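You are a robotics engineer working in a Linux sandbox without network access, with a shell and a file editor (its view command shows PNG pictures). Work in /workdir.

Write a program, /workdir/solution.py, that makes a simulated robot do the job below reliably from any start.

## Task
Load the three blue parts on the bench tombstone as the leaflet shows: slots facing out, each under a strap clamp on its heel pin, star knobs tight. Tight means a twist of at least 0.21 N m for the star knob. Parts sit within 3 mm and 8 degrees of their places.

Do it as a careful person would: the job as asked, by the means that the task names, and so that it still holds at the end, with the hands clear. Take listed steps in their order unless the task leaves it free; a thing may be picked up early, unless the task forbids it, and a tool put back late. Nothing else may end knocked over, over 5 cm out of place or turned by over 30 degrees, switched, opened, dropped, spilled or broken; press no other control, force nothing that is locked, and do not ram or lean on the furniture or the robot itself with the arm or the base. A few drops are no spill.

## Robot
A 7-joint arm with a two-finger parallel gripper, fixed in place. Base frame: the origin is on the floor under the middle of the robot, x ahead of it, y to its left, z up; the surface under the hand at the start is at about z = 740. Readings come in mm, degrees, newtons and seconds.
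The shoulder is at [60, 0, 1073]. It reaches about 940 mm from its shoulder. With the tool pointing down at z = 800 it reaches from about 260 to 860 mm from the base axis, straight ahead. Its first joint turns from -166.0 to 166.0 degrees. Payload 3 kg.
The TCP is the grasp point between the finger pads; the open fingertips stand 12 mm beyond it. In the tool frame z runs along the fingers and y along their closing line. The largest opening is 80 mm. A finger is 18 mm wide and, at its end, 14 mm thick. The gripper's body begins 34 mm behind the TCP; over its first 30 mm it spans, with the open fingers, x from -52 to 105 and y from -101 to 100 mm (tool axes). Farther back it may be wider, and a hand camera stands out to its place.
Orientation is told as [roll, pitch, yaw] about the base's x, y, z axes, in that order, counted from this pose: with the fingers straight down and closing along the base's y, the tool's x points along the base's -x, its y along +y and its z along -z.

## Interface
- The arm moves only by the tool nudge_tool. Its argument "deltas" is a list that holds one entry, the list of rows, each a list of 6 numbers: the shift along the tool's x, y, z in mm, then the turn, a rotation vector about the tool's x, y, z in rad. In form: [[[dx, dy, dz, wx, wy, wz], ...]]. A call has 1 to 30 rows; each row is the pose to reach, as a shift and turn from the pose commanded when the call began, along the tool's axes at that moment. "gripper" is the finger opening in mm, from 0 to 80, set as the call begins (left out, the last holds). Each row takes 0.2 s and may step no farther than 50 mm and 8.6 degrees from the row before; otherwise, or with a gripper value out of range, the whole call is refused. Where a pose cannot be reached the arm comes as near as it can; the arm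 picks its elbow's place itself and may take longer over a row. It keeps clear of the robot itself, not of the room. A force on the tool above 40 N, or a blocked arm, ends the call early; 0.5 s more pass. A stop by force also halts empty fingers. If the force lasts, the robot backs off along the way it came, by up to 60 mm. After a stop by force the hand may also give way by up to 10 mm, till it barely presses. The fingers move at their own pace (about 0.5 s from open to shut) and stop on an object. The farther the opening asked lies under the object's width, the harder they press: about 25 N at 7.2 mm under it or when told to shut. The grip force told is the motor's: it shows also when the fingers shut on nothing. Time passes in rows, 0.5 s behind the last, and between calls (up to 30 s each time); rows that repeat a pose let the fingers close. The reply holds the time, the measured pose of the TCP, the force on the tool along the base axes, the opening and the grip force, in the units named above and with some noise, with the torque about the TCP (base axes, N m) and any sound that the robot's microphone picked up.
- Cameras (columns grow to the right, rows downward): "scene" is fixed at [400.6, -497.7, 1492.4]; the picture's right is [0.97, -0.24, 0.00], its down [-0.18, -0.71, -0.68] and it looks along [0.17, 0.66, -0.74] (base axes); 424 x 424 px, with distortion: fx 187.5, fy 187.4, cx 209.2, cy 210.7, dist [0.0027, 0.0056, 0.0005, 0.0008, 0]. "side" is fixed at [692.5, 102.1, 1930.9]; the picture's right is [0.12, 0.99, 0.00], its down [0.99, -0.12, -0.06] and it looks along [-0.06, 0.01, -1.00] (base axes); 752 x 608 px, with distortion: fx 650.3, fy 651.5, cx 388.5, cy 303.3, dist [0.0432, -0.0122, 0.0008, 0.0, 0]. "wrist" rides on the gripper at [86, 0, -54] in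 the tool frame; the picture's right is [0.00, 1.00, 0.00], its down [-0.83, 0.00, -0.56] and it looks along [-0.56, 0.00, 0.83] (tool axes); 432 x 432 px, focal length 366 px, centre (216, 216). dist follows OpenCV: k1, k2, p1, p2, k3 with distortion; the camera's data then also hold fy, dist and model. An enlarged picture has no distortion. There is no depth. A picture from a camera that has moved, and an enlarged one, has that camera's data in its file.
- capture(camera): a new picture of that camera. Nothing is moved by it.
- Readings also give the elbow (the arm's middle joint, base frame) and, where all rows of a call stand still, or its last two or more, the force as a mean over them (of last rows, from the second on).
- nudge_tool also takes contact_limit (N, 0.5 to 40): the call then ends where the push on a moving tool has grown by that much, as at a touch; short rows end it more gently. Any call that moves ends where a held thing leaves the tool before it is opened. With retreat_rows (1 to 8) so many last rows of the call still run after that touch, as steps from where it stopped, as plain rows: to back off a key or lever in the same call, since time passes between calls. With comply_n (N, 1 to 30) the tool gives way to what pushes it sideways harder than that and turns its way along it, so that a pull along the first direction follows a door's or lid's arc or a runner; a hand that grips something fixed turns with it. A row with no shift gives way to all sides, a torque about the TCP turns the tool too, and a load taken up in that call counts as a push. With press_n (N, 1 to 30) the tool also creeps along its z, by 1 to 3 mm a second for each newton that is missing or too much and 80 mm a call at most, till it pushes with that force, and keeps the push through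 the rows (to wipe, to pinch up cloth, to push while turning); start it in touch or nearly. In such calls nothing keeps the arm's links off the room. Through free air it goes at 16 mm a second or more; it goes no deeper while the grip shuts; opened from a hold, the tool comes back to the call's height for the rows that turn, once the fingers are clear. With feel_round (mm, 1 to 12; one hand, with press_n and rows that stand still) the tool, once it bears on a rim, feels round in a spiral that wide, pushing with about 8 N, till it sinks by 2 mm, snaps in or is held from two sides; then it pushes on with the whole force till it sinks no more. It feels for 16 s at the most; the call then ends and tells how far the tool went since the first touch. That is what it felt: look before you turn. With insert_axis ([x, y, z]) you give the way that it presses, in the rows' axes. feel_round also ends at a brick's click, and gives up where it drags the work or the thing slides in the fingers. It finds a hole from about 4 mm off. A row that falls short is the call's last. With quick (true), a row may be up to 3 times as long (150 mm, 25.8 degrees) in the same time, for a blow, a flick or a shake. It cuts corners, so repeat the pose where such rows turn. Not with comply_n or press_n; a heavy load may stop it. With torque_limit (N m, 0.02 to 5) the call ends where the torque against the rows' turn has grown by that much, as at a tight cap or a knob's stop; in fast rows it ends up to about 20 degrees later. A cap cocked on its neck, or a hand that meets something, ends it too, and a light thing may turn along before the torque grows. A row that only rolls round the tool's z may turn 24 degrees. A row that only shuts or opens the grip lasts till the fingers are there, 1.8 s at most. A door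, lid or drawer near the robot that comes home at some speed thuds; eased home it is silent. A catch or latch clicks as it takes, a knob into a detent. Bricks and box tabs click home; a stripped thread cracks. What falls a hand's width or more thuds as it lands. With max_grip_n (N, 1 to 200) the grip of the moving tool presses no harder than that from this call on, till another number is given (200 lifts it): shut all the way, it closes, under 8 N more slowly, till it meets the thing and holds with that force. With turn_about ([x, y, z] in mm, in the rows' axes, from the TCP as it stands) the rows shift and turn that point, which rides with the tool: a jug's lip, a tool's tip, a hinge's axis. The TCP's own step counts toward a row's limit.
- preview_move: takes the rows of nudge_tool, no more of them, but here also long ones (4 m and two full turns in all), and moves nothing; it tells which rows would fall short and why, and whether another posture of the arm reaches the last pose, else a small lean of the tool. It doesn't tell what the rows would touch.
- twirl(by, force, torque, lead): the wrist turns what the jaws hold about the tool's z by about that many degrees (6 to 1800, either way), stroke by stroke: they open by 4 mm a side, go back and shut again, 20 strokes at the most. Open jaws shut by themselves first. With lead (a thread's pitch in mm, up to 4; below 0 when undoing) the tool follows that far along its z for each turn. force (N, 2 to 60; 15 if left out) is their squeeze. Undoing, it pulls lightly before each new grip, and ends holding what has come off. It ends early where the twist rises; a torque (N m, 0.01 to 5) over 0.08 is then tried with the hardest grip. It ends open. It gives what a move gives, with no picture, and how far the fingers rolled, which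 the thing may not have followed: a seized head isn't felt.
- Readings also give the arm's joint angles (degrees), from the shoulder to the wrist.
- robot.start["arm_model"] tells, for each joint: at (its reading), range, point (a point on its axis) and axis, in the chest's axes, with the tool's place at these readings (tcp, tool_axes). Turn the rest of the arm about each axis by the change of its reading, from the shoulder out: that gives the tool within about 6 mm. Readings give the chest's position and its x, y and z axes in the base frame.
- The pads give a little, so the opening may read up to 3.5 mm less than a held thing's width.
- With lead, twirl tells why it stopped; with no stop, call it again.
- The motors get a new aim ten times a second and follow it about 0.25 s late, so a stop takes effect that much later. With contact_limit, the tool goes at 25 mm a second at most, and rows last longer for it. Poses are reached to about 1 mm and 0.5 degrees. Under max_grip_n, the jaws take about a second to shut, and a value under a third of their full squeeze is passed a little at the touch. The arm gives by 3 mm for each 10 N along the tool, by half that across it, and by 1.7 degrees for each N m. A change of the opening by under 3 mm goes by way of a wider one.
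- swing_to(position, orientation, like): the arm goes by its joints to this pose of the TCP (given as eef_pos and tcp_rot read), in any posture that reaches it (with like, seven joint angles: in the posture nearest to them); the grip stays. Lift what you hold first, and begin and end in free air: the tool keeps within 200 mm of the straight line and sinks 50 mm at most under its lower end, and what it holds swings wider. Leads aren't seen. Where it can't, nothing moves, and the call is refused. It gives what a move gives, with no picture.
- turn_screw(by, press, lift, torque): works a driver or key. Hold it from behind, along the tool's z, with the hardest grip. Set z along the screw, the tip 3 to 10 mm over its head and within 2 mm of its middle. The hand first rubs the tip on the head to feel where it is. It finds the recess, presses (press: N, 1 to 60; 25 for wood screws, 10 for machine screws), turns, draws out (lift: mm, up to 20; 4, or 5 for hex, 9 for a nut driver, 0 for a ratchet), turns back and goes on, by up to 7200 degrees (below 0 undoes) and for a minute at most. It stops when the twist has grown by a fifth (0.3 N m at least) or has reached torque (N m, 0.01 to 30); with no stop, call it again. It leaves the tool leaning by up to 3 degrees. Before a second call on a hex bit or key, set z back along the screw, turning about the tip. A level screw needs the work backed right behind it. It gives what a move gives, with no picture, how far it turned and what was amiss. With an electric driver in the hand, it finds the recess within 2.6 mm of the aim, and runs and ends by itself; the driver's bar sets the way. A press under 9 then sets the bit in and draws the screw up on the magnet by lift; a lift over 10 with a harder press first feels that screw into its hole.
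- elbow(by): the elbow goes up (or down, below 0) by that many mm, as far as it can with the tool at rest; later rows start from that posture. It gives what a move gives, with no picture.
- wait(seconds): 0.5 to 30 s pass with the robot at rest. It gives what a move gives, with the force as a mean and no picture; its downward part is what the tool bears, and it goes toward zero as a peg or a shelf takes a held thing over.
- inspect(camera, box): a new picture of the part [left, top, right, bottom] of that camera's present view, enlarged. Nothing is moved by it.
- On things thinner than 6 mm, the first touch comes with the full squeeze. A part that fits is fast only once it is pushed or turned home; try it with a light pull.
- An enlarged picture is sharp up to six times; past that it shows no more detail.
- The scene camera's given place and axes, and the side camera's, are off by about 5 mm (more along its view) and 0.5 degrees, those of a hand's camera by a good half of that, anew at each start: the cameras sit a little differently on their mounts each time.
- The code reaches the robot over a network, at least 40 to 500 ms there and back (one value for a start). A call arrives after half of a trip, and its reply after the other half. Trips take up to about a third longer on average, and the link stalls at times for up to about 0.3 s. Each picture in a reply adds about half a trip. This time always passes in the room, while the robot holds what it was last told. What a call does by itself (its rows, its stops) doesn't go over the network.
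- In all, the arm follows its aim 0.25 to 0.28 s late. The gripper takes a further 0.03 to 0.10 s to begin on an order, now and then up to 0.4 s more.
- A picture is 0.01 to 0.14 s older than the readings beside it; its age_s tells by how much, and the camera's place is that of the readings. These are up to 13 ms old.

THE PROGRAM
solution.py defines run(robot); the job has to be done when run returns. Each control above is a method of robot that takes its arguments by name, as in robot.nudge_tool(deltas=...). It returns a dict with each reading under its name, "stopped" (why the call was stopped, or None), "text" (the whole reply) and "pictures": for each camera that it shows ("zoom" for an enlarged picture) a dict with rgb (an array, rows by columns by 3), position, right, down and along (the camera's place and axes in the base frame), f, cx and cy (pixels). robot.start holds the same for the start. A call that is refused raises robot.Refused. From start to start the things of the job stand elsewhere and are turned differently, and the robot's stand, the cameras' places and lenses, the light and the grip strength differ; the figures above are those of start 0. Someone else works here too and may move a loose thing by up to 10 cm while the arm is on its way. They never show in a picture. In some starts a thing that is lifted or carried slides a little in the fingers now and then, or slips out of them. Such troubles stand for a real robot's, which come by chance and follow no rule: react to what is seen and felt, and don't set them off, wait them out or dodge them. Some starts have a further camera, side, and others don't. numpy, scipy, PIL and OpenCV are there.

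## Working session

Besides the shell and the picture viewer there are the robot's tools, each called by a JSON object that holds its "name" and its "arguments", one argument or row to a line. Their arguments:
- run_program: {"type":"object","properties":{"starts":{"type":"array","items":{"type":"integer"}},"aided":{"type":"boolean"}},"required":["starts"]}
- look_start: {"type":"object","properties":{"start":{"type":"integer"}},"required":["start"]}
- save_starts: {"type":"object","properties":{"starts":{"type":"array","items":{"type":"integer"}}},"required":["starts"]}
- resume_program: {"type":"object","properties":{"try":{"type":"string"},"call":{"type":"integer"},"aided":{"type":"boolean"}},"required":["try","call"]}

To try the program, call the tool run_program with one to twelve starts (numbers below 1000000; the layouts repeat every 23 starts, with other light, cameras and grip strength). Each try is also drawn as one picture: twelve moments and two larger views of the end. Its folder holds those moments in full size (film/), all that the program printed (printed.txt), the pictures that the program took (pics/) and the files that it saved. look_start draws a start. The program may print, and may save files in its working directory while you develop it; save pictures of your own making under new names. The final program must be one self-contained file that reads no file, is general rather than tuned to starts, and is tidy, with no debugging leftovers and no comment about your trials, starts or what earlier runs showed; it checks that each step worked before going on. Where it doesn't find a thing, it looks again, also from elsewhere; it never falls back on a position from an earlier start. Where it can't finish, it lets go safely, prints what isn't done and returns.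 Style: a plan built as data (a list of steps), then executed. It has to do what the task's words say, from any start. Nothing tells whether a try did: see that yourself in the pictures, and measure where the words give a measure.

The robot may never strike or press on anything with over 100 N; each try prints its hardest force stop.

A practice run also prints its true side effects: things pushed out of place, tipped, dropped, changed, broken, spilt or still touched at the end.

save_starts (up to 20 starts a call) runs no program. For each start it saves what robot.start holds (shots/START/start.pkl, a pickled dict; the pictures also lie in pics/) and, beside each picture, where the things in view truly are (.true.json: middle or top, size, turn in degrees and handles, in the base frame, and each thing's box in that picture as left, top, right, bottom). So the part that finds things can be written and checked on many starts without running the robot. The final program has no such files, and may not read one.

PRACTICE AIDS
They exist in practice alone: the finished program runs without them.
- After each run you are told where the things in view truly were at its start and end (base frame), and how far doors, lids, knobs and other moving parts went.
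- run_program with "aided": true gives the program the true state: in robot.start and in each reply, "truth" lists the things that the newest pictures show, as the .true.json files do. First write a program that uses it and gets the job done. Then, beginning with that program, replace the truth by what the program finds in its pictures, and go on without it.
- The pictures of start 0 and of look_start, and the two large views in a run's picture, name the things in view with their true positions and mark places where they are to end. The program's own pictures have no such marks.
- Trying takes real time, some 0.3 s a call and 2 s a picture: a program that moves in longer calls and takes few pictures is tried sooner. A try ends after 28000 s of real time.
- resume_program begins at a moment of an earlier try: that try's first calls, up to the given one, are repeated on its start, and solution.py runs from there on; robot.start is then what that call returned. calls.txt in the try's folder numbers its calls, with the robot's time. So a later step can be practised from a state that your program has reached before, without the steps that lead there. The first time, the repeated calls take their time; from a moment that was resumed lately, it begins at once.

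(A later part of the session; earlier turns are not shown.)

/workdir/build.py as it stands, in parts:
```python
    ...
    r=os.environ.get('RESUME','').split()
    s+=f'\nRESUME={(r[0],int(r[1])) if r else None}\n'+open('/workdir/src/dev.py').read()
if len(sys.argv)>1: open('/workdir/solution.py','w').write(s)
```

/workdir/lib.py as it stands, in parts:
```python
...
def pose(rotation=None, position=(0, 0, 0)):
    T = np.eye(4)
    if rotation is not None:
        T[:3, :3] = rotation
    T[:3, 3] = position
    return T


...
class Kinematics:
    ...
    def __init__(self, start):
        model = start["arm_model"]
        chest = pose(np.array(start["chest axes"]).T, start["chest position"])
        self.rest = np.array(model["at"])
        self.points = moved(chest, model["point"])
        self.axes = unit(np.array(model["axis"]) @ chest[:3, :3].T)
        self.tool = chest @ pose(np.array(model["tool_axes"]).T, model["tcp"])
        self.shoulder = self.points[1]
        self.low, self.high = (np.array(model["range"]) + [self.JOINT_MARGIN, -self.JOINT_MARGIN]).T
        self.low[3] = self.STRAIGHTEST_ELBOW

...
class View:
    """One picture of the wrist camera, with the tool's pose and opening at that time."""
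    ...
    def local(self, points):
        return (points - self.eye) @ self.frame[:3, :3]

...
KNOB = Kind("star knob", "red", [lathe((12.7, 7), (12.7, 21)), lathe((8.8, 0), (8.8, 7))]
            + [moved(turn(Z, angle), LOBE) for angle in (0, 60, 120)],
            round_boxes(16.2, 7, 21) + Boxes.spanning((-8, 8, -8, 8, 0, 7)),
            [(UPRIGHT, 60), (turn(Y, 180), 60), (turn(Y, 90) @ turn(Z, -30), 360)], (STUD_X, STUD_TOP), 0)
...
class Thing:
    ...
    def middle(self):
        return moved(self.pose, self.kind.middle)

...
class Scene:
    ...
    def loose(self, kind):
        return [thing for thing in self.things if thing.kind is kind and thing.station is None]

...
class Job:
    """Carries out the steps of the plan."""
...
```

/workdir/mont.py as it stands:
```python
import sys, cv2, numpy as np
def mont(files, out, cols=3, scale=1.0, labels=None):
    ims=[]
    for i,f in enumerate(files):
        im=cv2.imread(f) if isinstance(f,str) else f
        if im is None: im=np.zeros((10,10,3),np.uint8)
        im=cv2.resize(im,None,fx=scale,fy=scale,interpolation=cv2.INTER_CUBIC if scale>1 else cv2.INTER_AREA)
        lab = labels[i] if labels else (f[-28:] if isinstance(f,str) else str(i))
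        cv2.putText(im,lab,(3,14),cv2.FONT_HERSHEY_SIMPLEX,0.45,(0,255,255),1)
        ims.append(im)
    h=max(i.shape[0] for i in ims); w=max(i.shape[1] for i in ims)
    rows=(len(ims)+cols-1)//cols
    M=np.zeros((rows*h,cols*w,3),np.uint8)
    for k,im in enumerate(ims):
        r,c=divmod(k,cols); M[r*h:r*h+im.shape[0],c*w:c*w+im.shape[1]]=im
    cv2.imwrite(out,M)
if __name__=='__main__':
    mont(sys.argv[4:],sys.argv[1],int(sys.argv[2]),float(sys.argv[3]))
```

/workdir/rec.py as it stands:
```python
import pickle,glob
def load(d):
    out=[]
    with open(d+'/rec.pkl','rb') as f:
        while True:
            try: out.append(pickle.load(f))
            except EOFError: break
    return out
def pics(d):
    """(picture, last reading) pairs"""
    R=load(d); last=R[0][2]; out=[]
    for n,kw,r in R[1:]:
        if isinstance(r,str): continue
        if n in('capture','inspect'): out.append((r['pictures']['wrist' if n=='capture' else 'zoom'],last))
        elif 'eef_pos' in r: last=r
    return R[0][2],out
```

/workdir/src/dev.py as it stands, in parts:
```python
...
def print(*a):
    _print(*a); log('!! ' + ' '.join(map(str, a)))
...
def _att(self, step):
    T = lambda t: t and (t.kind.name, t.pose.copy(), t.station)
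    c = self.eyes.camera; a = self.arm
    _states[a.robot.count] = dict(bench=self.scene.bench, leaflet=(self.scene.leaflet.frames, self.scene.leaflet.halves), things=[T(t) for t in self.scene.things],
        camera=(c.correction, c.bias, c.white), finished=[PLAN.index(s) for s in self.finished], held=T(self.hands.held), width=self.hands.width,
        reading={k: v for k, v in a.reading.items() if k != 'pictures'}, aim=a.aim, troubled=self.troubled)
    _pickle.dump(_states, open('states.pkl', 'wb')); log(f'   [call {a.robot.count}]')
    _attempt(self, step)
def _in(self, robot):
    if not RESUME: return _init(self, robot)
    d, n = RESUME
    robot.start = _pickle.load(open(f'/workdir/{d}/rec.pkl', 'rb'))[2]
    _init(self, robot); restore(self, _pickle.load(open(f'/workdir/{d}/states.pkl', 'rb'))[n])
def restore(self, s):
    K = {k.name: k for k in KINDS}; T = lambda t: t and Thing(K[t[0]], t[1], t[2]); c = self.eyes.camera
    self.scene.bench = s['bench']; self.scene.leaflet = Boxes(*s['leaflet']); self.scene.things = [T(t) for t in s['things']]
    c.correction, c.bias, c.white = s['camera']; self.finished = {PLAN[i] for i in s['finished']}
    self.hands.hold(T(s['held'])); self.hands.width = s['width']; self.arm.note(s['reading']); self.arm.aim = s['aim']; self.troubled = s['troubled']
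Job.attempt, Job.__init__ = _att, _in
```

{"name": "run_program", "arguments": {
  "starts": [3,16,18,13]
}}

```text
start 3: the program ran to its end; ended at 979 s after 465 calls; force stops 0; side effects: none; picture: runs/019_start3/film.png
truly, at the start (base frame, mm): blue part middle [666.0, 388.0, 792.0], turned 1.0 degrees; heel pin middle [497.0, -427.0, 757.0], turned -110.0 degrees; strap clamp middle [688.0, -345.0, 748.0], turned 48.0 degrees; blue part middle [650.0, 203.0, 792.0], turned 5.0 degrees; heel pin middle [526.0, -159.0, 757.0], turned 118.0 degrees; strap clamp middle [459.0, -28.0, 748.0], turned 34.0 degrees; blue part middle [478.0, 299.0, 766.0], turned -76.0 degrees; heel pin middle [767.0, 55.0, 757.0], turned -63.0 degrees; strap clamp middle [735.0, -461.0, 748.0], turned 80.0 degrees; star knob middle [782.0, -244.0, 750.0], turned 122.0 degrees; star knob middle [499.0, -224.0, 750.0], turned 97.0 degrees; star knob middle [611.0, -184.0, 750.0], turned -133.0 degrees
truly, at the end (base frame, mm): blue part middle [636.0, 10.0, 850.0], turned -90.0 degrees; heel pin middle [696.0, 10.0, 889.0], turned -173.0 degrees; strap clamp middle [667.0, 10.0, 910.0], turned -90.0 degrees; blue part middle [636.0, 100.0, 850.0], turned -90.0 degrees; heel pin middle [696.0, 100.0, 889.0], turned 131.0 degrees; strap clamp middle [666.0, 100.0, 910.0], turned -90.0 degrees; blue part middle [636.0, -80.0, 850.0], turned 90.0 degrees; heel pin middle [696.0, -80.0, 889.0], turned -60.0 degrees; strap clamp middle [667.0, -80.0, 910.0], turned -90.0 degrees; star knob middle [666.0, 100.0, 932.0], turned 30.0 degrees; star knob middle [666.0, 10.0, 932.0], turned 155.0 degrees; star knob middle [533.0, -184.0, 751.0], turned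 -47.0 degrees; leaflet middle [965.0, -152.0, 873.0], turned -89.0 degrees
load blue part at the right station: the blue part did not come up well
load star knob at the right station: the star knob did not come up well
load star knob at the right station: the star knob cannot be reached
load star knob at the right station: the star knob cannot be reached
load star knob at the right station: the star knob cannot be reached
load star knob at the right station: the star knob cannot be reached
load star knob at the right station: the star knob cannot be reached
load star knob at the right station: the star knob cannot be reached
load star knob at the right station: the star knob cannot be reached
Not done: load star knob at the right station; inspect star knob; withdraw

start 16: the program ran to its end; ended at 874 s after 364 calls; force stops 0; side effects: none; picture: runs/019_start16/film.png
truly, at the start (base frame, mm): blue part middle [671.0, 406.0, 804.0], turned -66.0 degrees; heel pin middle [703.0, -211.0, 757.0], turned -83.0 degrees; strap clamp middle [419.0, -151.0, 748.0], turned -46.0 degrees; blue part middle [781.0, 310.0, 792.0], turned 135.0 degrees; heel pin middle [722.0, 18.0, 757.0], turned -178.0 degrees; strap clamp middle [730.0, -390.0, 748.0], turned -98.0 degrees; blue part middle [794.0, 122.0, 792.0], turned 125.0 degrees; heel pin middle [698.0, -270.0, 757.0], turned -149.0 degrees; strap clamp middle [533.0, -213.0, 748.0], turned -153.0 degrees; star knob middle [472.0, 70.0, 750.0], turned -135.0 degrees; star knob middle [596.0, -365.0, 750.0], turned -11.0 degrees; star knob middle [470.0, -393.0, 750.0], turned -165.0 degrees
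truly, at the end (base frame, mm): blue part middle [585.0, 110.0, 850.0], turned -90.0 degrees; heel pin middle [646.0, 110.0, 889.0], turned 6.0 degrees; strap clamp middle [617.0, 19.0, 910.0], turned -90.0 degrees; blue part middle [586.0, 20.0, 850.0], turned -89.0 degrees; heel pin middle [646.0, 20.0, 889.0], turned -17.0 degrees; strap clamp middle [618.0, 199.0, 910.0], turned -90.0 degrees; blue part middle [585.0, 200.0, 850.0], turned -90.0 degrees; strap clamp middle [618.0, 110.0, 910.0], turned -90.0 degrees; star knob middle [472.0, 70.0, 750.0], turned -135.0 degrees; star knob middle [596.0, -365.0, 750.0], turned -11.0 degrees; star knob middle [616.0, 110.0, 932.0], turned 146.0 degrees; leaflet middle [924.0, -143.0, 873.0], turned -95.0 degrees
load blue part at the right station: the blue part did not come up well
load strap clamp at the middle station: the strap clamp is not where it was
load strap clamp at the middle station: the strap clamp did not come up well
load star knob at the left station: no free way
load star knob at the left station: no free way
load star knob at the left station: no free way
load star knob at the left station: no free way
load star knob at the left station: no free way
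load star knob at the left station: no free way
load star knob at the left station: no free way
load star knob at the left station: no free way
Not done: load star knob at the left station; load star knob at the right station; inspect star knob; withdraw

start 18: the program ran to its end; ended at 893 s after 347 calls; force stops 0; side effects: ts knob1 is still touched; picture: runs/019_start18/film.png
truly, at the start (base frame, mm): blue part middle [656.0, 274.0, 792.0], turned -152.0 degrees; heel pin middle [722.0, -123.0, 757.0], turned -52.0 degrees; strap clamp middle [682.0, -241.0, 748.0], turned -7.0 degrees; blue part middle [756.0, 295.0, 792.0], turned 12.0 degrees; heel pin middle [431.0, 128.0, 757.0], turned -6.0 degrees; strap clamp middle [385.0, -86.0, 748.0], turned -15.0 degrees; blue part middle [675.0, 450.0, 792.0], turned -9.0 degrees; heel pin middle [536.0, -227.0, 757.0], turned -9.0 degrees; strap clamp middle [688.0, -466.0, 748.0], turned 90.0 degrees; star knob middle [560.0, -346.0, 750.0], turned -21.0 degrees; star knob middle [456.0, -83.0, 750.0], turned -31.0 degrees; star knob middle [636.0, -403.0, 750.0], turned 122.0 degrees
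truly, at the end (base frame, mm): blue part middle [586.0, 60.0, 850.0], turned -90.0 degrees; heel pin middle [646.0, -30.0, 889.0], turned 118.0 degrees; strap clamp middle [616.0, 60.0, 910.0], turned -90.0 degrees; blue part middle [586.0, 150.0, 850.0], turned -90.0 degrees; heel pin middle [646.0, 150.0, 889.0], turned 3.0 degrees; strap clamp middle [616.0, -30.0, 910.0], turned -90.0 degrees; blue part middle [585.0, -30.0, 850.0], turned -90.0 degrees; heel pin middle [646.0, 60.0, 889.0], turned 58.0 degrees; strap clamp middle [617.0, 149.0, 910.0], turned -89.0 degrees; star knob middle [616.0, 150.0, 932.0], turned 69.0 degrees; star knob middle [616.0, -29.0, 967.0], turned -120.0 degrees; star knob middle [616.0, 60.0, 932.0], turned 39.0 degrees; leaflet middle [905.0, -131.0, 873.0], turned -87.0 degrees
load star knob at the right station: no place to set the star knob down as it is held
load star knob at the right station: no place to set the star knob down as it is held
load star knob at the right station: no place to set the star knob down as it is held
load star knob at the right station: no place to set the star knob down as it is held
load star knob at the right station: no place to set the star knob down as it is held
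load star knob at the right station: no place to set the star knob down as it is held
load star knob at the right station: no place to set the star knob down as it is held
load star knob at the right station: no place to set the star knob down as it is held
Not done: load star knob at the right station; inspect star knob; withdraw

start 13: the program ran to its end; ended at 844 s after 343 calls; force stops 0; side effects: ts knob0 is still touched; picture: runs/019_start13/film.png
truly, at the start (base frame, mm): blue part middle [535.0, 434.0, 792.0], turned -153.0 degrees; heel pin middle [716.0, -54.0, 757.0], turned -128.0 degrees; strap clamp middle [665.0, -235.0, 748.0], turned -45.0 degrees; blue part middle [576.0, 322.0, 804.0], turned -110.0 degrees; heel pin middle [749.0, 46.0, 749.0], turned 87.0 degrees; strap clamp middle [399.0, -60.0, 748.0], turned -175.0 degrees; blue part middle [814.0, 356.0, 754.0], turned -69.0 degrees; heel pin middle [789.0, -301.0, 757.0], turned -19.0 degrees; strap clamp middle [683.0, -351.0, 748.0], turned -96.0 degrees; star knob middle [560.0, -385.0, 750.0], turned 103.0 degrees; star knob middle [703.0, -425.0, 750.0], turned -137.0 degrees; star knob middle [629.0, -425.0, 750.0], turned 152.0 degrees
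truly, at the end (base frame, mm): blue part middle [586.0, 60.0, 850.0], turned -90.0 degrees; heel pin middle [646.0, 150.0, 889.0], turned -150.0 degrees; strap clamp middle [617.0, 150.0, 910.0], turned -90.0 degrees; blue part middle [586.0, 150.0, 850.0], turned -90.0 degrees; heel pin middle [646.0, -30.0, 889.0], turned -152.0 degrees; strap clamp middle [617.0, -30.0, 910.0], turned -90.0 degrees; blue part middle [586.0, -30.0, 850.0], turned 90.0 degrees; heel pin middle [646.0, 60.0, 889.0], turned -57.0 degrees; strap clamp middle [616.0, 60.0, 910.0], turned -90.0 degrees; star knob middle [616.0, 60.0, 967.0], turned -60.0 degrees; star knob middle [703.0, -425.0, 750.0], turned -137.0 degrees; star knob middle [629.0, -425.0, 750.0], turned 152.0 degrees; leaflet middle [935.0, -119.0, 873.0], turned -92.0 degrees
load blue part at the right station: the blue part is not where it was
load star knob at the middle station: no place to set the star knob down as it is held
load star knob at the middle station: no place to set the star knob down as it is held
load star knob at the middle station: no place to set the star knob down as it is held
load star knob at the middle station: no place to set the star knob down as it is held
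load star knob at the middle station: no place to set the star knob down as it is held
load star knob at the middle station: no place to set the star knob down as it is held
load star knob at the middle station: no place to set the star knob down as it is held
Not done: load star knob at the middle station; load star knob at the left station; load star knob at the right station; inspect star knob; withdraw
```

```bash
cd /workdir; cat runs/019_start3/log.txt | cut -c1-230 | grep -v "\[call"
```

```text
survey (0 s)
bench [650.2  10.1 740.3] 0.0 share 0.91 leaflet 0.64
survey [3, 3, 3, 3]
load blue part at the middle station (32 s)
  blue part at [666.2 388.1 792. ] cost 0.9 lean 8 grasp [ 0.  0. 95.]
  confirm 0.93 [-0.5  0.2  0. ] -0.1
  gripped 51.7 off [ 0.4 -0.4  0.3]
  firm 0.96 [0.63 0.28 0.01] [-0.   0.2  0.1]
  slid 0.96 [ 1.15  0.22 -0.17] [-0.1 -0.4  0.2]
  entry off [0.3 0.6 0.1]
  left -0.1 early 0.0 off [-0.2  0.  -0.1] force [-0.2, -0.8, 0.4]
load blue part at the left station (102 s)
  blue part at [649.8 203.4 792. ] cost 1.4 lean 0 grasp [ 0.  0. 18.]
  confirm 0.86 [ 0.4 -1.   0. ] 0.3
  gripped 52.1 off [-0.1  0.2 -0.4]
  firm 0.96 [ 0.23 -0.16 -0.02] [0. 0. 0.]
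  slid 0.93 [ 0.53 -0.16 -0.74] [0.1 0.  0. ]
  entry off [0.1 0.5 0. ]
  left -0.4 early 0.0 off [-0.2  0.2 -0.4] force [0.1, -0.3, 2.1]
load blue part at the right station (162 s)
  blue part at [477.7 299.4 765.8] cost 6.8 lean 37 grasp [ 0.  0. 95.]
  confirm 0.93 [ 0.4  0.4 -0. ] 0.0
  gripped 28.1 off [-0.3  0.3 -0.3]
  firm 0.87 [-0.25  0.36  0.06] [0.1 0.1 0.4]
  slid 0.88 [-1.41  0.24  0.21] [0.2 2.2 0.6]
  staging at [350. 430. 740.]
load blue part at the right station (208 s)
  blue part at [350.3 429.8 792. ] cost 0.6 lean 7 grasp [ 0.  0. 18.]
  confirm 0.92 [-0.7  0.   0. ] 0.2
  gripped 52.1 off [-0.1 -0.8 -0. ]
!! load blue part at the right station: the blue part did not come up well
load blue part at the right station (234 s)
survey [0, 3, 3, 3]
survey [1, 3, 3, 3]
  blue part at [353.5 426.7 792. ] cost 0.6 lean 8 grasp [ 0.  0. 18.]
  confirm 0.91 [-0.  -0.1  0. ] 0.4
  gripped 51.7 off [ 0.  -0.5 -0.8]
  firm 0.95 [ 0.2  -0.37 -0.  ] [ 0.1  0.  -0. ]
  slid 0.96 [ 0.56 -0.37 -1.15] [ 0.3  0.4 -0. ]
  entry off [0.2 0.6 0.8]
  left -0.4 early 0.0 off [ 0.1 -0.2 -0.4] force [1.0, -0.3, 0.1]
inspect blue part (329 s)
  blue part 0.0 0.78 [-0.   0.  -0.4] -0.0 slots 1.86
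  blue part 90.0 0.81 [ 0.3  0.3 -0.5] -0.2 slots 1.77
  blue part -90.0 0.81 [ 0.3  0.2 -0.4] 0.1 slots 1.93
clear (346 s)
load heel pin at the middle station (346 s)
  heel pin at [ 497.  -426.9  757. ] cost 1.0 lean 0 grasp [-0.  0. 32.]
  confirm 0.99 [-0.1 -0.1 -0. ] 0.8
  gripped 17.0 off [-0.2 -0.5  0.1]
  in hand: not in sight
  entry off [ 0.2  0.3 -0.3]
  left 1.9 early 2.0 off [ 0.2  0.2 -0.1] force [0.1, 0.3, -0.4]
load heel pin at the left station (397 s)
  heel pin at [ 525.6 -158.3  757. ] cost 1.0 lean 0 grasp [-0.  0. 32.]
  confirm 0.99 [ 0.2 -0.  -0. ] 0.7
  gripped 16.9 off [-0.4  0.3 -0.3]
  firm 0.80 [0.78 0.07 0.2 ] [-0. -0. -0.]
  slid 0.96 [0.01 0.07 1.27] [-0.  -0.3 -0. ]
  entry off [0.1 0.3 0.4]
  left 2.1 early 2.0 off [ 0.1 -0.3  0.1] force [-0.9, 0.0, -0.4]
load heel pin at the right station (441 s)
  heel pin at [767.5  55.5 757. ] cost 1.9 lean 15 grasp [ 1.8  0.  31.8]
  confirm 0.98 [-0.2 -0.  -0. ] 0.3
  gripped 17.0 off [-0.3 -0.1 -0.1]
  firm 1.00 [ 0.08 -0.    0.04] [-0.  0.  0.]
  slid 1.00 [-0.37 -0.    0.3 ] [-0.   1.6  0. ]
  entry off [-0.1 -0.4  0.7]
  left 2.3 early 2.0 off [0.4 0.  0.3] force [-0.8, 0.6, -0.6]
inspect heel pin (480 s)
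  blue part 0.0 0.81 [ 0.1 -0.  -0.6] 0.2 slots 1.86
  blue part 90.0 0.84 [ 0.4  0.2 -0.7] -0.1 slots 1.77
  blue part -90.0 0.83 [ 0.4  0.  -0.6] 0.0 slots 1.92
  heel pin 0.0 0.97 [0.5 0.3 0.6] 7.1
  heel pin 90.0 0.93 [0.4 0.3 0.2] -3.4
  heel pin -90.0 0.91 [0.5 0.4 0.5] 2.2
load strap clamp at the middle station (498 s)
  strap clamp at [ 688.  -345.3  748. ] cost 0.8 lean 0 grasp [ 2.   0.  14.5]
  confirm 0.84 [ 0.1  0.2 -0. ] 0.3
  gripped 26.0 off [ 0.5  0.7 -0.3]
  firm 0.80 [-0.07  0.16 -0.05] [-0.   0.2  0.3]
  slid 0.81 [ 0.47  0.08 -0.7 ] [0.  0.6 0.4]
  entry off [0.4 0.2 0.2]
  left -0.2 early 0.0 off [ 0.7  0.  -0.2] force [0.3, 0.6, 3.0]
load strap clamp at the left station (539 s)
  strap clamp at [459.4 -27.6 748. ] cost 0.8 lean 0 grasp [ 2.   0.  14.5]
  confirm 0.77 [-0.   0.1 -0. ] 0.3
  gripped 25.8 off [-0.1  0.3 -0.2]
  firm 0.81 [-0.23  0.09 -0.08] [0.  0.2 0.1]
  slid 0.85 [ 0.45  0.02 -1.13] [0.  0.4 0.1]
  entry off [-0.   0.6  0.1]
  left -0.1 early 0.0 off [-0.   0.  -0.1] force [-1.4, 0.3, 5.0]
load strap clamp at the right station (581 s)
  strap clamp at [ 735.1 -460.7  748. ] cost 1.4 lean 7 grasp [ 2.8  0.  14.4]
  confirm 0.97 [ 0.6 -0.1 -0. ] -0.0
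  gripped 25.8 off [-0.   0.5  0.1]
  firm 0.52 [0.24 0.03 0.01] [ 0.  -0.1  0. ]
  slid 0.68 [ 0.29  0.   -1.37] [ 0.   5.1 -0. ]
  firm 0.71 [0.24 0.01 0.02] [ 0.  -0.1  0. ]
  slid 0.71 [ 0.48  0.01 -0.15] [ 0.  -0.1  0. ]
  entry off [ 0.5 -0.3  0.1]
  left 4.4 early 0.0 off [ 0.6 -0.1  4.4] force [0.3, 0.1, 0.6]
inspect strap clamp (620 s)
  blue part 0.0 0.81 [-0.1 -0.4 -0.7] 0.3 slots 1.86
  blue part 90.0 0.85 [ 0.3 -0.1 -0.8] 0.1 slots 1.77
  blue part -90.0 0.83 [ 0.1 -0.1 -1. ] 0.0 slots 1.92
  heel pin 0.0 0.00 [-0.1  0.   1.2] -0.4
  heel pin 90.0 0.36 [0.1 0.1 1.2] 0.2
  heel pin -90.0 0.00 [0. 0. 0.] -0.0
  strap clamp 0.0 0.74 [ 0.3 -0.2 -0.3] 0.1
  strap clamp 90.0 0.73 [-0.3 -0.1 -0.5] -0.1
  strap clamp -90.0 0.72 [ 0.2  0.1 -0.2] -0.5
load star knob at the middle station (638 s)
  star knob at [ 498.7 -223.7  750.5] cost 0.0 lean 0 grasp [ 0.  0. 14.]
  confirm 0.82 [ 0.9 -0.5 -0. ] 0.4
  gripped 30.9 off [-0.   0.2 -0. ]
  in hand: not in sight
  entry off [ 0.1 -0.6  0.3]
  left -0.6 early 0.0 off [ 0.1 -0.2 -0.6] force [0.3, -1.3, 0.4]
  turned [-0.1  0.1 -0.7] [0.5, 0.5, -2.3] [0.3, 0.08, 0.04] None [ 44.1  26.4 -46.4 113.   25.   50.9 119.5]
  pulled False [-0.1  0.  -0.7] [-0.9, -0.4, -2.1]
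  twirl z 936.8 fingers rolled: 900.0 | strokes: 6
  test [ 0.1  0.2 24.4] [0.01, -0.02, 0.01] None 30.5
load star knob at the left station (752 s)
  star knob at [ 782.4 -243.4  750.5] cost 0.6 lean 0 grasp [ 0.  0. 14.]
  confirm 0.80 [-0.5 -0.1 -0. ] 0.2
  gripped 30.7 off [-0.3 -0.2 -0.1]
  firm 0.83 [0.08 0.02 0.05] [-0.   0.1  0. ]
  slid 0.97 [ 0.98  0.07 -0.97] [-0.   4.7 -0. ]
  firm 0.96 [ 0.01  0.01 -0.03] [-0. -0.  0.]
  slid 0.94 [ 0.6   0.02 -0.46] [ 0.   0.3 -0. ]
  entry off [ 0.2  0.1 -0.3]
  left 0.4 early 0.0 off [-0.1  0.2  0.4] force [2.3, 0.5, -2.5]
  turned [ 0.5 -2.2 -0.9] [-0.7, -3.8, 4.1] [-0.29, 0.06, 0.0] None [ 24.6  20.3 -16.8 113.2  13.   46.3  45. ]
  pulled True [ 0.5 -2.2 -0.9] [1.7, -3.7, -2.8]
  twirl z 935.9 fingers rolled: 960.0 | strokes: 6
  test [-0.6 -0.  29.6] [-0.06, -0.04, 0.0] None 30.8
load star knob at the right station (873 s)
  star knob at [ 611.  -183.8  750.5] cost 0.4 lean 0 grasp [ 0.  0. 14.]
  confirm 0.65 [-0.1  0.5 -0. ] -0.3
  gripped 30.7 off [-0.3 -0.1  0.6]
!! load star knob at the right station: the star knob did not come up well
load star knob at the right station (902 s)
survey [0, 0, 0, 1]
!! load star knob at the right station: the star knob cannot be reached
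load star knob at the right station (934 s)
!! load star knob at the right station: the star knob cannot be reached
load star knob at the right station (942 s)
!! load star knob at the right station: the star knob cannot be reached
load star knob at the right station (950 s)
!! load star knob at the right station: the star knob cannot be reached
load star knob at the right station (957 s)
!! load star knob at the right station: the star knob cannot be reached
load star knob at the right station (966 s)
!! load star knob at the right station: the star knob cannot be reached
load star knob at the right station (972 s)
!! load star knob at the right station: the star knob cannot be reached
!! Not done: load star knob at the right station; inspect star knob; withdraw
```

```bash
cd /workdir
for n in 16 18 13; do echo == $n; grep -v "\[call" runs/019_start$n/log.txt | cut -c1-200 | grep -v "^  blue part [-0-9]\|^  heel pin [-0-9]" | awk '!(/^!!/ && s[$0]++)' | grep -A200 "load star knob at the middle" | head -48; done; python3 - <<'E'
from rec import *
for d in ('3','18'):
  R=load('runs/019_start'+d)
  for i,(n,kw,r) in enumerate(R):
    if n=='twirl': print(i,kw,r['text'], R[i-1][2]['clock'], R[i-1][2]['eef_pos'], R[i-1][2]['joint angles']); break
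E
```

```text
== 16
load star knob at the middle station (722 s)
  star knob at [ 470.  -393.3  750.5] cost 0.0 lean 0 grasp [ 0.  0. 14.]
  confirm 0.76 [-0.3 -0.5 -0. ] 0.0
  gripped 31.7 off [-0.5 -0.1  0.2]
  firm 0.84 [ 0.55 -0.01  0.2 ] [ 0.   0.2 -0. ]
  slid 0.89 [ 0.4  -0.02  0.19] [0.  2.6 0. ]
  entry off [ 0.5 -0.1 -0.4]
  left -0.5 early 0.0 off [-0.1  0.3 -0.5] force [0.3, 1.6, 0.6]
  turned [-1.4 -0.5 -1. ] [-4.3, 2.2, -2.0] [0.25, 0.12, -0.01] None [ 51.4  17.3 -41.5 122.   16.9  46.4 119.5]
  pulled False [-1.4 -0.5 -0.9] [-2.1, 2.3, 0.1]
  twirl z 936.5 fingers rolled: 900.0 | strokes: 6
  test [ 0.2  0.1 29.7] [0.0, 0.0, -0.01] None 31.5
load star knob at the left station (848 s)
!! load star knob at the left station: no free way
load star knob at the left station (848 s)
load star knob at the left station (852 s)
load star knob at the left station (855 s)
load star knob at the left station (859 s)
load star knob at the left station (863 s)
load star knob at the left station (866 s)
load star knob at the left station (870 s)
!! Not done: load star knob at the left station; load star knob at the right station; inspect star knob; withdraw
== 18
load star knob at the middle station (577 s)
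  star knob at [ 635.8 -403.5  750.5] cost 0.0 lean 0 grasp [ 0.  0. 14.]
  confirm 0.81 [-0.3  0.1 -0. ] 0.2
  gripped 30.5 off [ 0.2 -0.5  0.3]
  firm 0.81 [-0.15  0.    0.02] [-0.   0.1 -0. ]
  slid 0.96 [ 0.18  0.07 -0.6 ] [-0.   4.3  0. ]
  firm 0.73 [0.44 0.15 0.09] [ 0.  0. -0.]
  slid 0.82 [ 2.99  0.11 -1.57] [-0.   2.4 -0.1]
  entry off [ 0.7 -0.  -0.3]
  left -0.2 early 0.0 off [ 0.1 -0.2 -0.2] force [1.4, -0.6, -0.2]
  turned [-0.2  0.2 -1.1] [0.2, -2.2, 3.3] [-0.12, 0.35, 0.0] None [ 17.8  10.8 -11.8 127.2   4.4  38.5 108.2]
  pulled False [-0.2  0.2 -1.1] [1.2, 0.2, -1.0]
  twirl z 935.6 fingers rolled: 890.0 | strokes: 6
  test [ 0.1 -0.1 29.9] [0.03, 0.07, 0.0] None 30.8
load star knob at the left station (705 s)
  star knob at [ 559.9 -346.1  750.5] cost 0.0 lean 0 grasp [ 0.  0. 14.]
  confirm 0.81 [ 0.4  0.1 -0. ] 0.2
  gripped 30.3 off [-0.   0.1 -0. ]
  firm 0.60 [0.24 0.04 0.1 ] [ 0.   0.1 -0. ]
  slid 0.92 [ 0.66  0.06 -0.44] [0.  4.6 0.1]
  firm 0.98 [-0.15  0.05 -0.01] [-0.   0.1  0. ]
  slid 0.98 [-0.26  0.04  0.01] [-0.   0.5  0.2]
  entry off [-0.2  0.1  0.1]
  left -0.6 early 0.0 off [ 0.1 -0.2 -0.6] force [-0.7, -0.5, 0.3]
  turned [ 0.  -0.2 -1. ] [-1.6, -2.1, 1.6] [-0.32, 0.25, 0.02] None [ 27.   13.4 -12.5 123.5   7.8  40.   84.1]
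  pulled False [ 0.  -0.1 -1. ] [-0.3, -0.6, 0.6]
  twirl z 935.6 fingers rolled: 920.0 | strokes: 6
  test [-0.2  0.  29.7] [-0.11, -0.1, 0.0] None 30.7
load star knob at the right station (831 s)
  star knob at [455.8 -83.1 750.5] cost 0.0 lean 0 grasp [ 0.  0. 14.]
  confirm 0.82 [ 0.8  0.1 -0. ] 0.4
  gripped 30.6 off [-0.3  0.7  0.2]
  firm 0.71 [-0.39  0.06 -0.1 ] [-0.  0.  0.]
  slid 0.93 [ 0.38  0.08 -1.26] [-0.   5.   0.1]
!! load star knob at the right station: no place to set the star knob down as it is held
load star knob at the right station (873 s)
load star knob at the right station (877 s)
load star knob at the right station (880 s)
load star knob at the right station (884 s)
load star knob at the right station (886 s)
load star knob at the right station (888 s)
load star knob at the right station (890 s)
!! Not done: load star knob at the right station; inspect star knob; withdraw
== 13
load star knob at the middle station (725 s)
  star knob at [ 560.  -384.7  750.5] cost 0.0 lean 0 grasp [ 0.  0. 14.]
  confirm 0.81 [ 0.2  0.4 -0. ] -0.2
  gripped 31.1 off [ 0.  -0.5 -0.6]
  firm 0.78 [0.23 0.06 0.07] [-0.   0.1  0. ]
  slid 0.95 [ 1.42  0.05 -1.14] [-0.   6.7  0. ]
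  firm 0.84 [-0.27  0.   -0.08] [-0. -0.  0.]
  slid 0.88 [ 0.04 -0.01 -0.37] [-0.   0.3  0.1]
  staging at [ 301. -460.  741.]
load star knob at the middle station (784 s)
  star knob at [ 302.3 -459.7  750.5] cost 0.0 lean 0 grasp [ 0.  0. 14.]
  confirm 0.80 [ 0.2 -0.6 -0. ] -0.2
  gripped 31.5 off [ 0.  -0.6  0.3]
  firm 0.61 [ 0.05  0.1  -0.  ] [-0.  0.  0.]
  slid 0.81 [ 0.7   0.13 -0.6 ] [0.  5.7 0.1]
!! load star knob at the middle station: no place to set the star knob down as it is held
load star knob at the middle station (825 s)
load star knob at the middle station (829 s)
load star knob at the middle station (832 s)
load star knob at the middle station (836 s)
load star knob at the middle station (839 s)
load star knob at the middle station (841 s)
!! Not done: load star knob at the middle station; load star knob at the left station; load star knob at the right station; inspect star knob; withdraw
353 {'by': 1800, 'force': 15, 'torque': 0.3, 'lead': 1.25} clock: 742.6
eef_pos: [665.9, 9.7, 936.8]
tcp_rot: [-0.1, 0.4, -135.8]
ft_force: [-0.5, -0.4, -0.3]
mean force: [-0.3, -0.03, -0.07]
wrist_torque: [0.01, 0.01, -0.02]
gripper_width: 47.9
finger_force: 0.2
joint angles: [45.9, 27.6, -48.5, 113.0, 27.0, 50.9, 119.0]
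elbow: [239.6, 96.3, 1327.8]
chest position: [0.0, 0.2, 1072.9]
chest axes: [[1.0, 0.0, 0.0], [0.0, 1.0, 0.0], [0.0, 0.0, 1.0]]
fingers rolled: 900.0
strokes: 6 679.6 [666.0, 9.9, 939.0] [46.1, 27.4, -48.7, 112.9, 26.4, 51.3, 118.6]
279 {'by': 1800, 'force': 15, 'torque': 0.3, 'lead': 1.25} clock: 693.0
eef_pos: [616.1, 60.7, 935.6]
tcp_rot: [4.0, 1.2, -95.5]
ft_force: [0.8, 0.0, 0.3]
mean force: [0.11, 0.13, 0.16]
wrist_torque: [-0.04, -0.01, 0.01]
gripper_width: 48.0
finger_force: 0.1
joint angles: [14.1, 10.9, -8.0, 127.6, 3.0, 37.5, 99.6]
elbow: [201.2, 23.5, 1369.1]
chest position: [-0.0, 0.1, 1072.9]
chest axes: [[1.0, 0.0, 0.0], [0.0, 1.0, 0.0], [0.0, 0.0, 1.0]]
fingers rolled: 890.0
strokes: 6 629.0 [616.5, 60.8, 938.3] [17.8, 10.7, -11.7, 127.5, 4.4, 37.8, 108.1]
```

```bash
cd /workdir; for d in runs/019_*; do echo $d $(stat -c %y $d/printed.txt | cut -c12-19) $(stat -c %y $d | cut -c12-19); done; cat > st.py <<'E'
"""Offline helpers on dev runs: job at a saved state; views of calls."""
import lib, pickle, sys, re
from lib import *
from rec import load
src=open('src/dev.py').read(); exec(src[src.index('def restore'):src.index('Job.attempt, Job.__init__ = _att')])
def job_at(d,n=None,R=None):
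    R=R or load(d); S=pickle.load(open(d+'/states.pkl','rb'))
    n=max(k for k in S if n is None or k<=n)
    class Rb: start=R[0][2] if 'arm_model' in R[0][2] else pickle.load(open(open(d+'/solution.py').read().split("RESUME=('")[1].split("'")[0]+'/rec.pkl','rb'))[2]
    j=Job(Rb); restore(j,S[n]); return j
def view_at(j,R,i,point=None):
    p=R[i][2]['pictures']; p=p.get('zoom') or p['wrist']
    r=[x[2] for x in R[:i] if not isinstance(x[2],str) and 'eef_pos' in x[2]][-1]
    v=View(j.eyes.camera,p,r['gripper_width'])
    if point is not None: v.range=v.local(point)[2]
    return v,r
E
cat > t24.py <<'E'
from st import *
from mont import mont
ims=[];labs=[]
for n in (3,18,13):
    d=f'runs/019_start{n}'; R=load(d); j=job_at(d,R=R); c=0
    for i,(nm,kw,r) in enumerate(R):
        if nm in('inspect','capture') and i>250:
            v,rd=view_at(j,R,i)
            if 29<rd['gripper_width']<33 and c<3: ims.append(v.rgb.astype(np.uint8)[...,::-1].copy()); labs.append(f'{n}:{i}'); c+=1
    if n==3:
        P=[i for i,x in enumerate(R) if x[0]=='inspect'][-2:]
        for i in P:
            v,_=view_at(j,R,i); ims.append(cv2.resize(v.rgb[150:282,150:282],(432,432),interpolation=cv2.INTER_CUBIC).clip(0,255).astype(np.uint8)[...,::-1].copy()); labs.append('dropped')
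        print([(t.kind.name,t.middle.round(1),t.pose[:3,2].round(2)) for t in j.scene.loose(KNOB)])
mont(ims,'v/a.png',4,1,labs)
E
python3 t24.py
```

```text
runs/019_start13 16:52:56 16:53:38
runs/019_start16 16:53:56 16:54:33
runs/019_start18 16:54:50 16:55:35
runs/019_start3 16:57:12 16:57:52
[('star knob', array([ 532.4, -184.2,  750.5]), array([ 0., -0., -1.]))]
```

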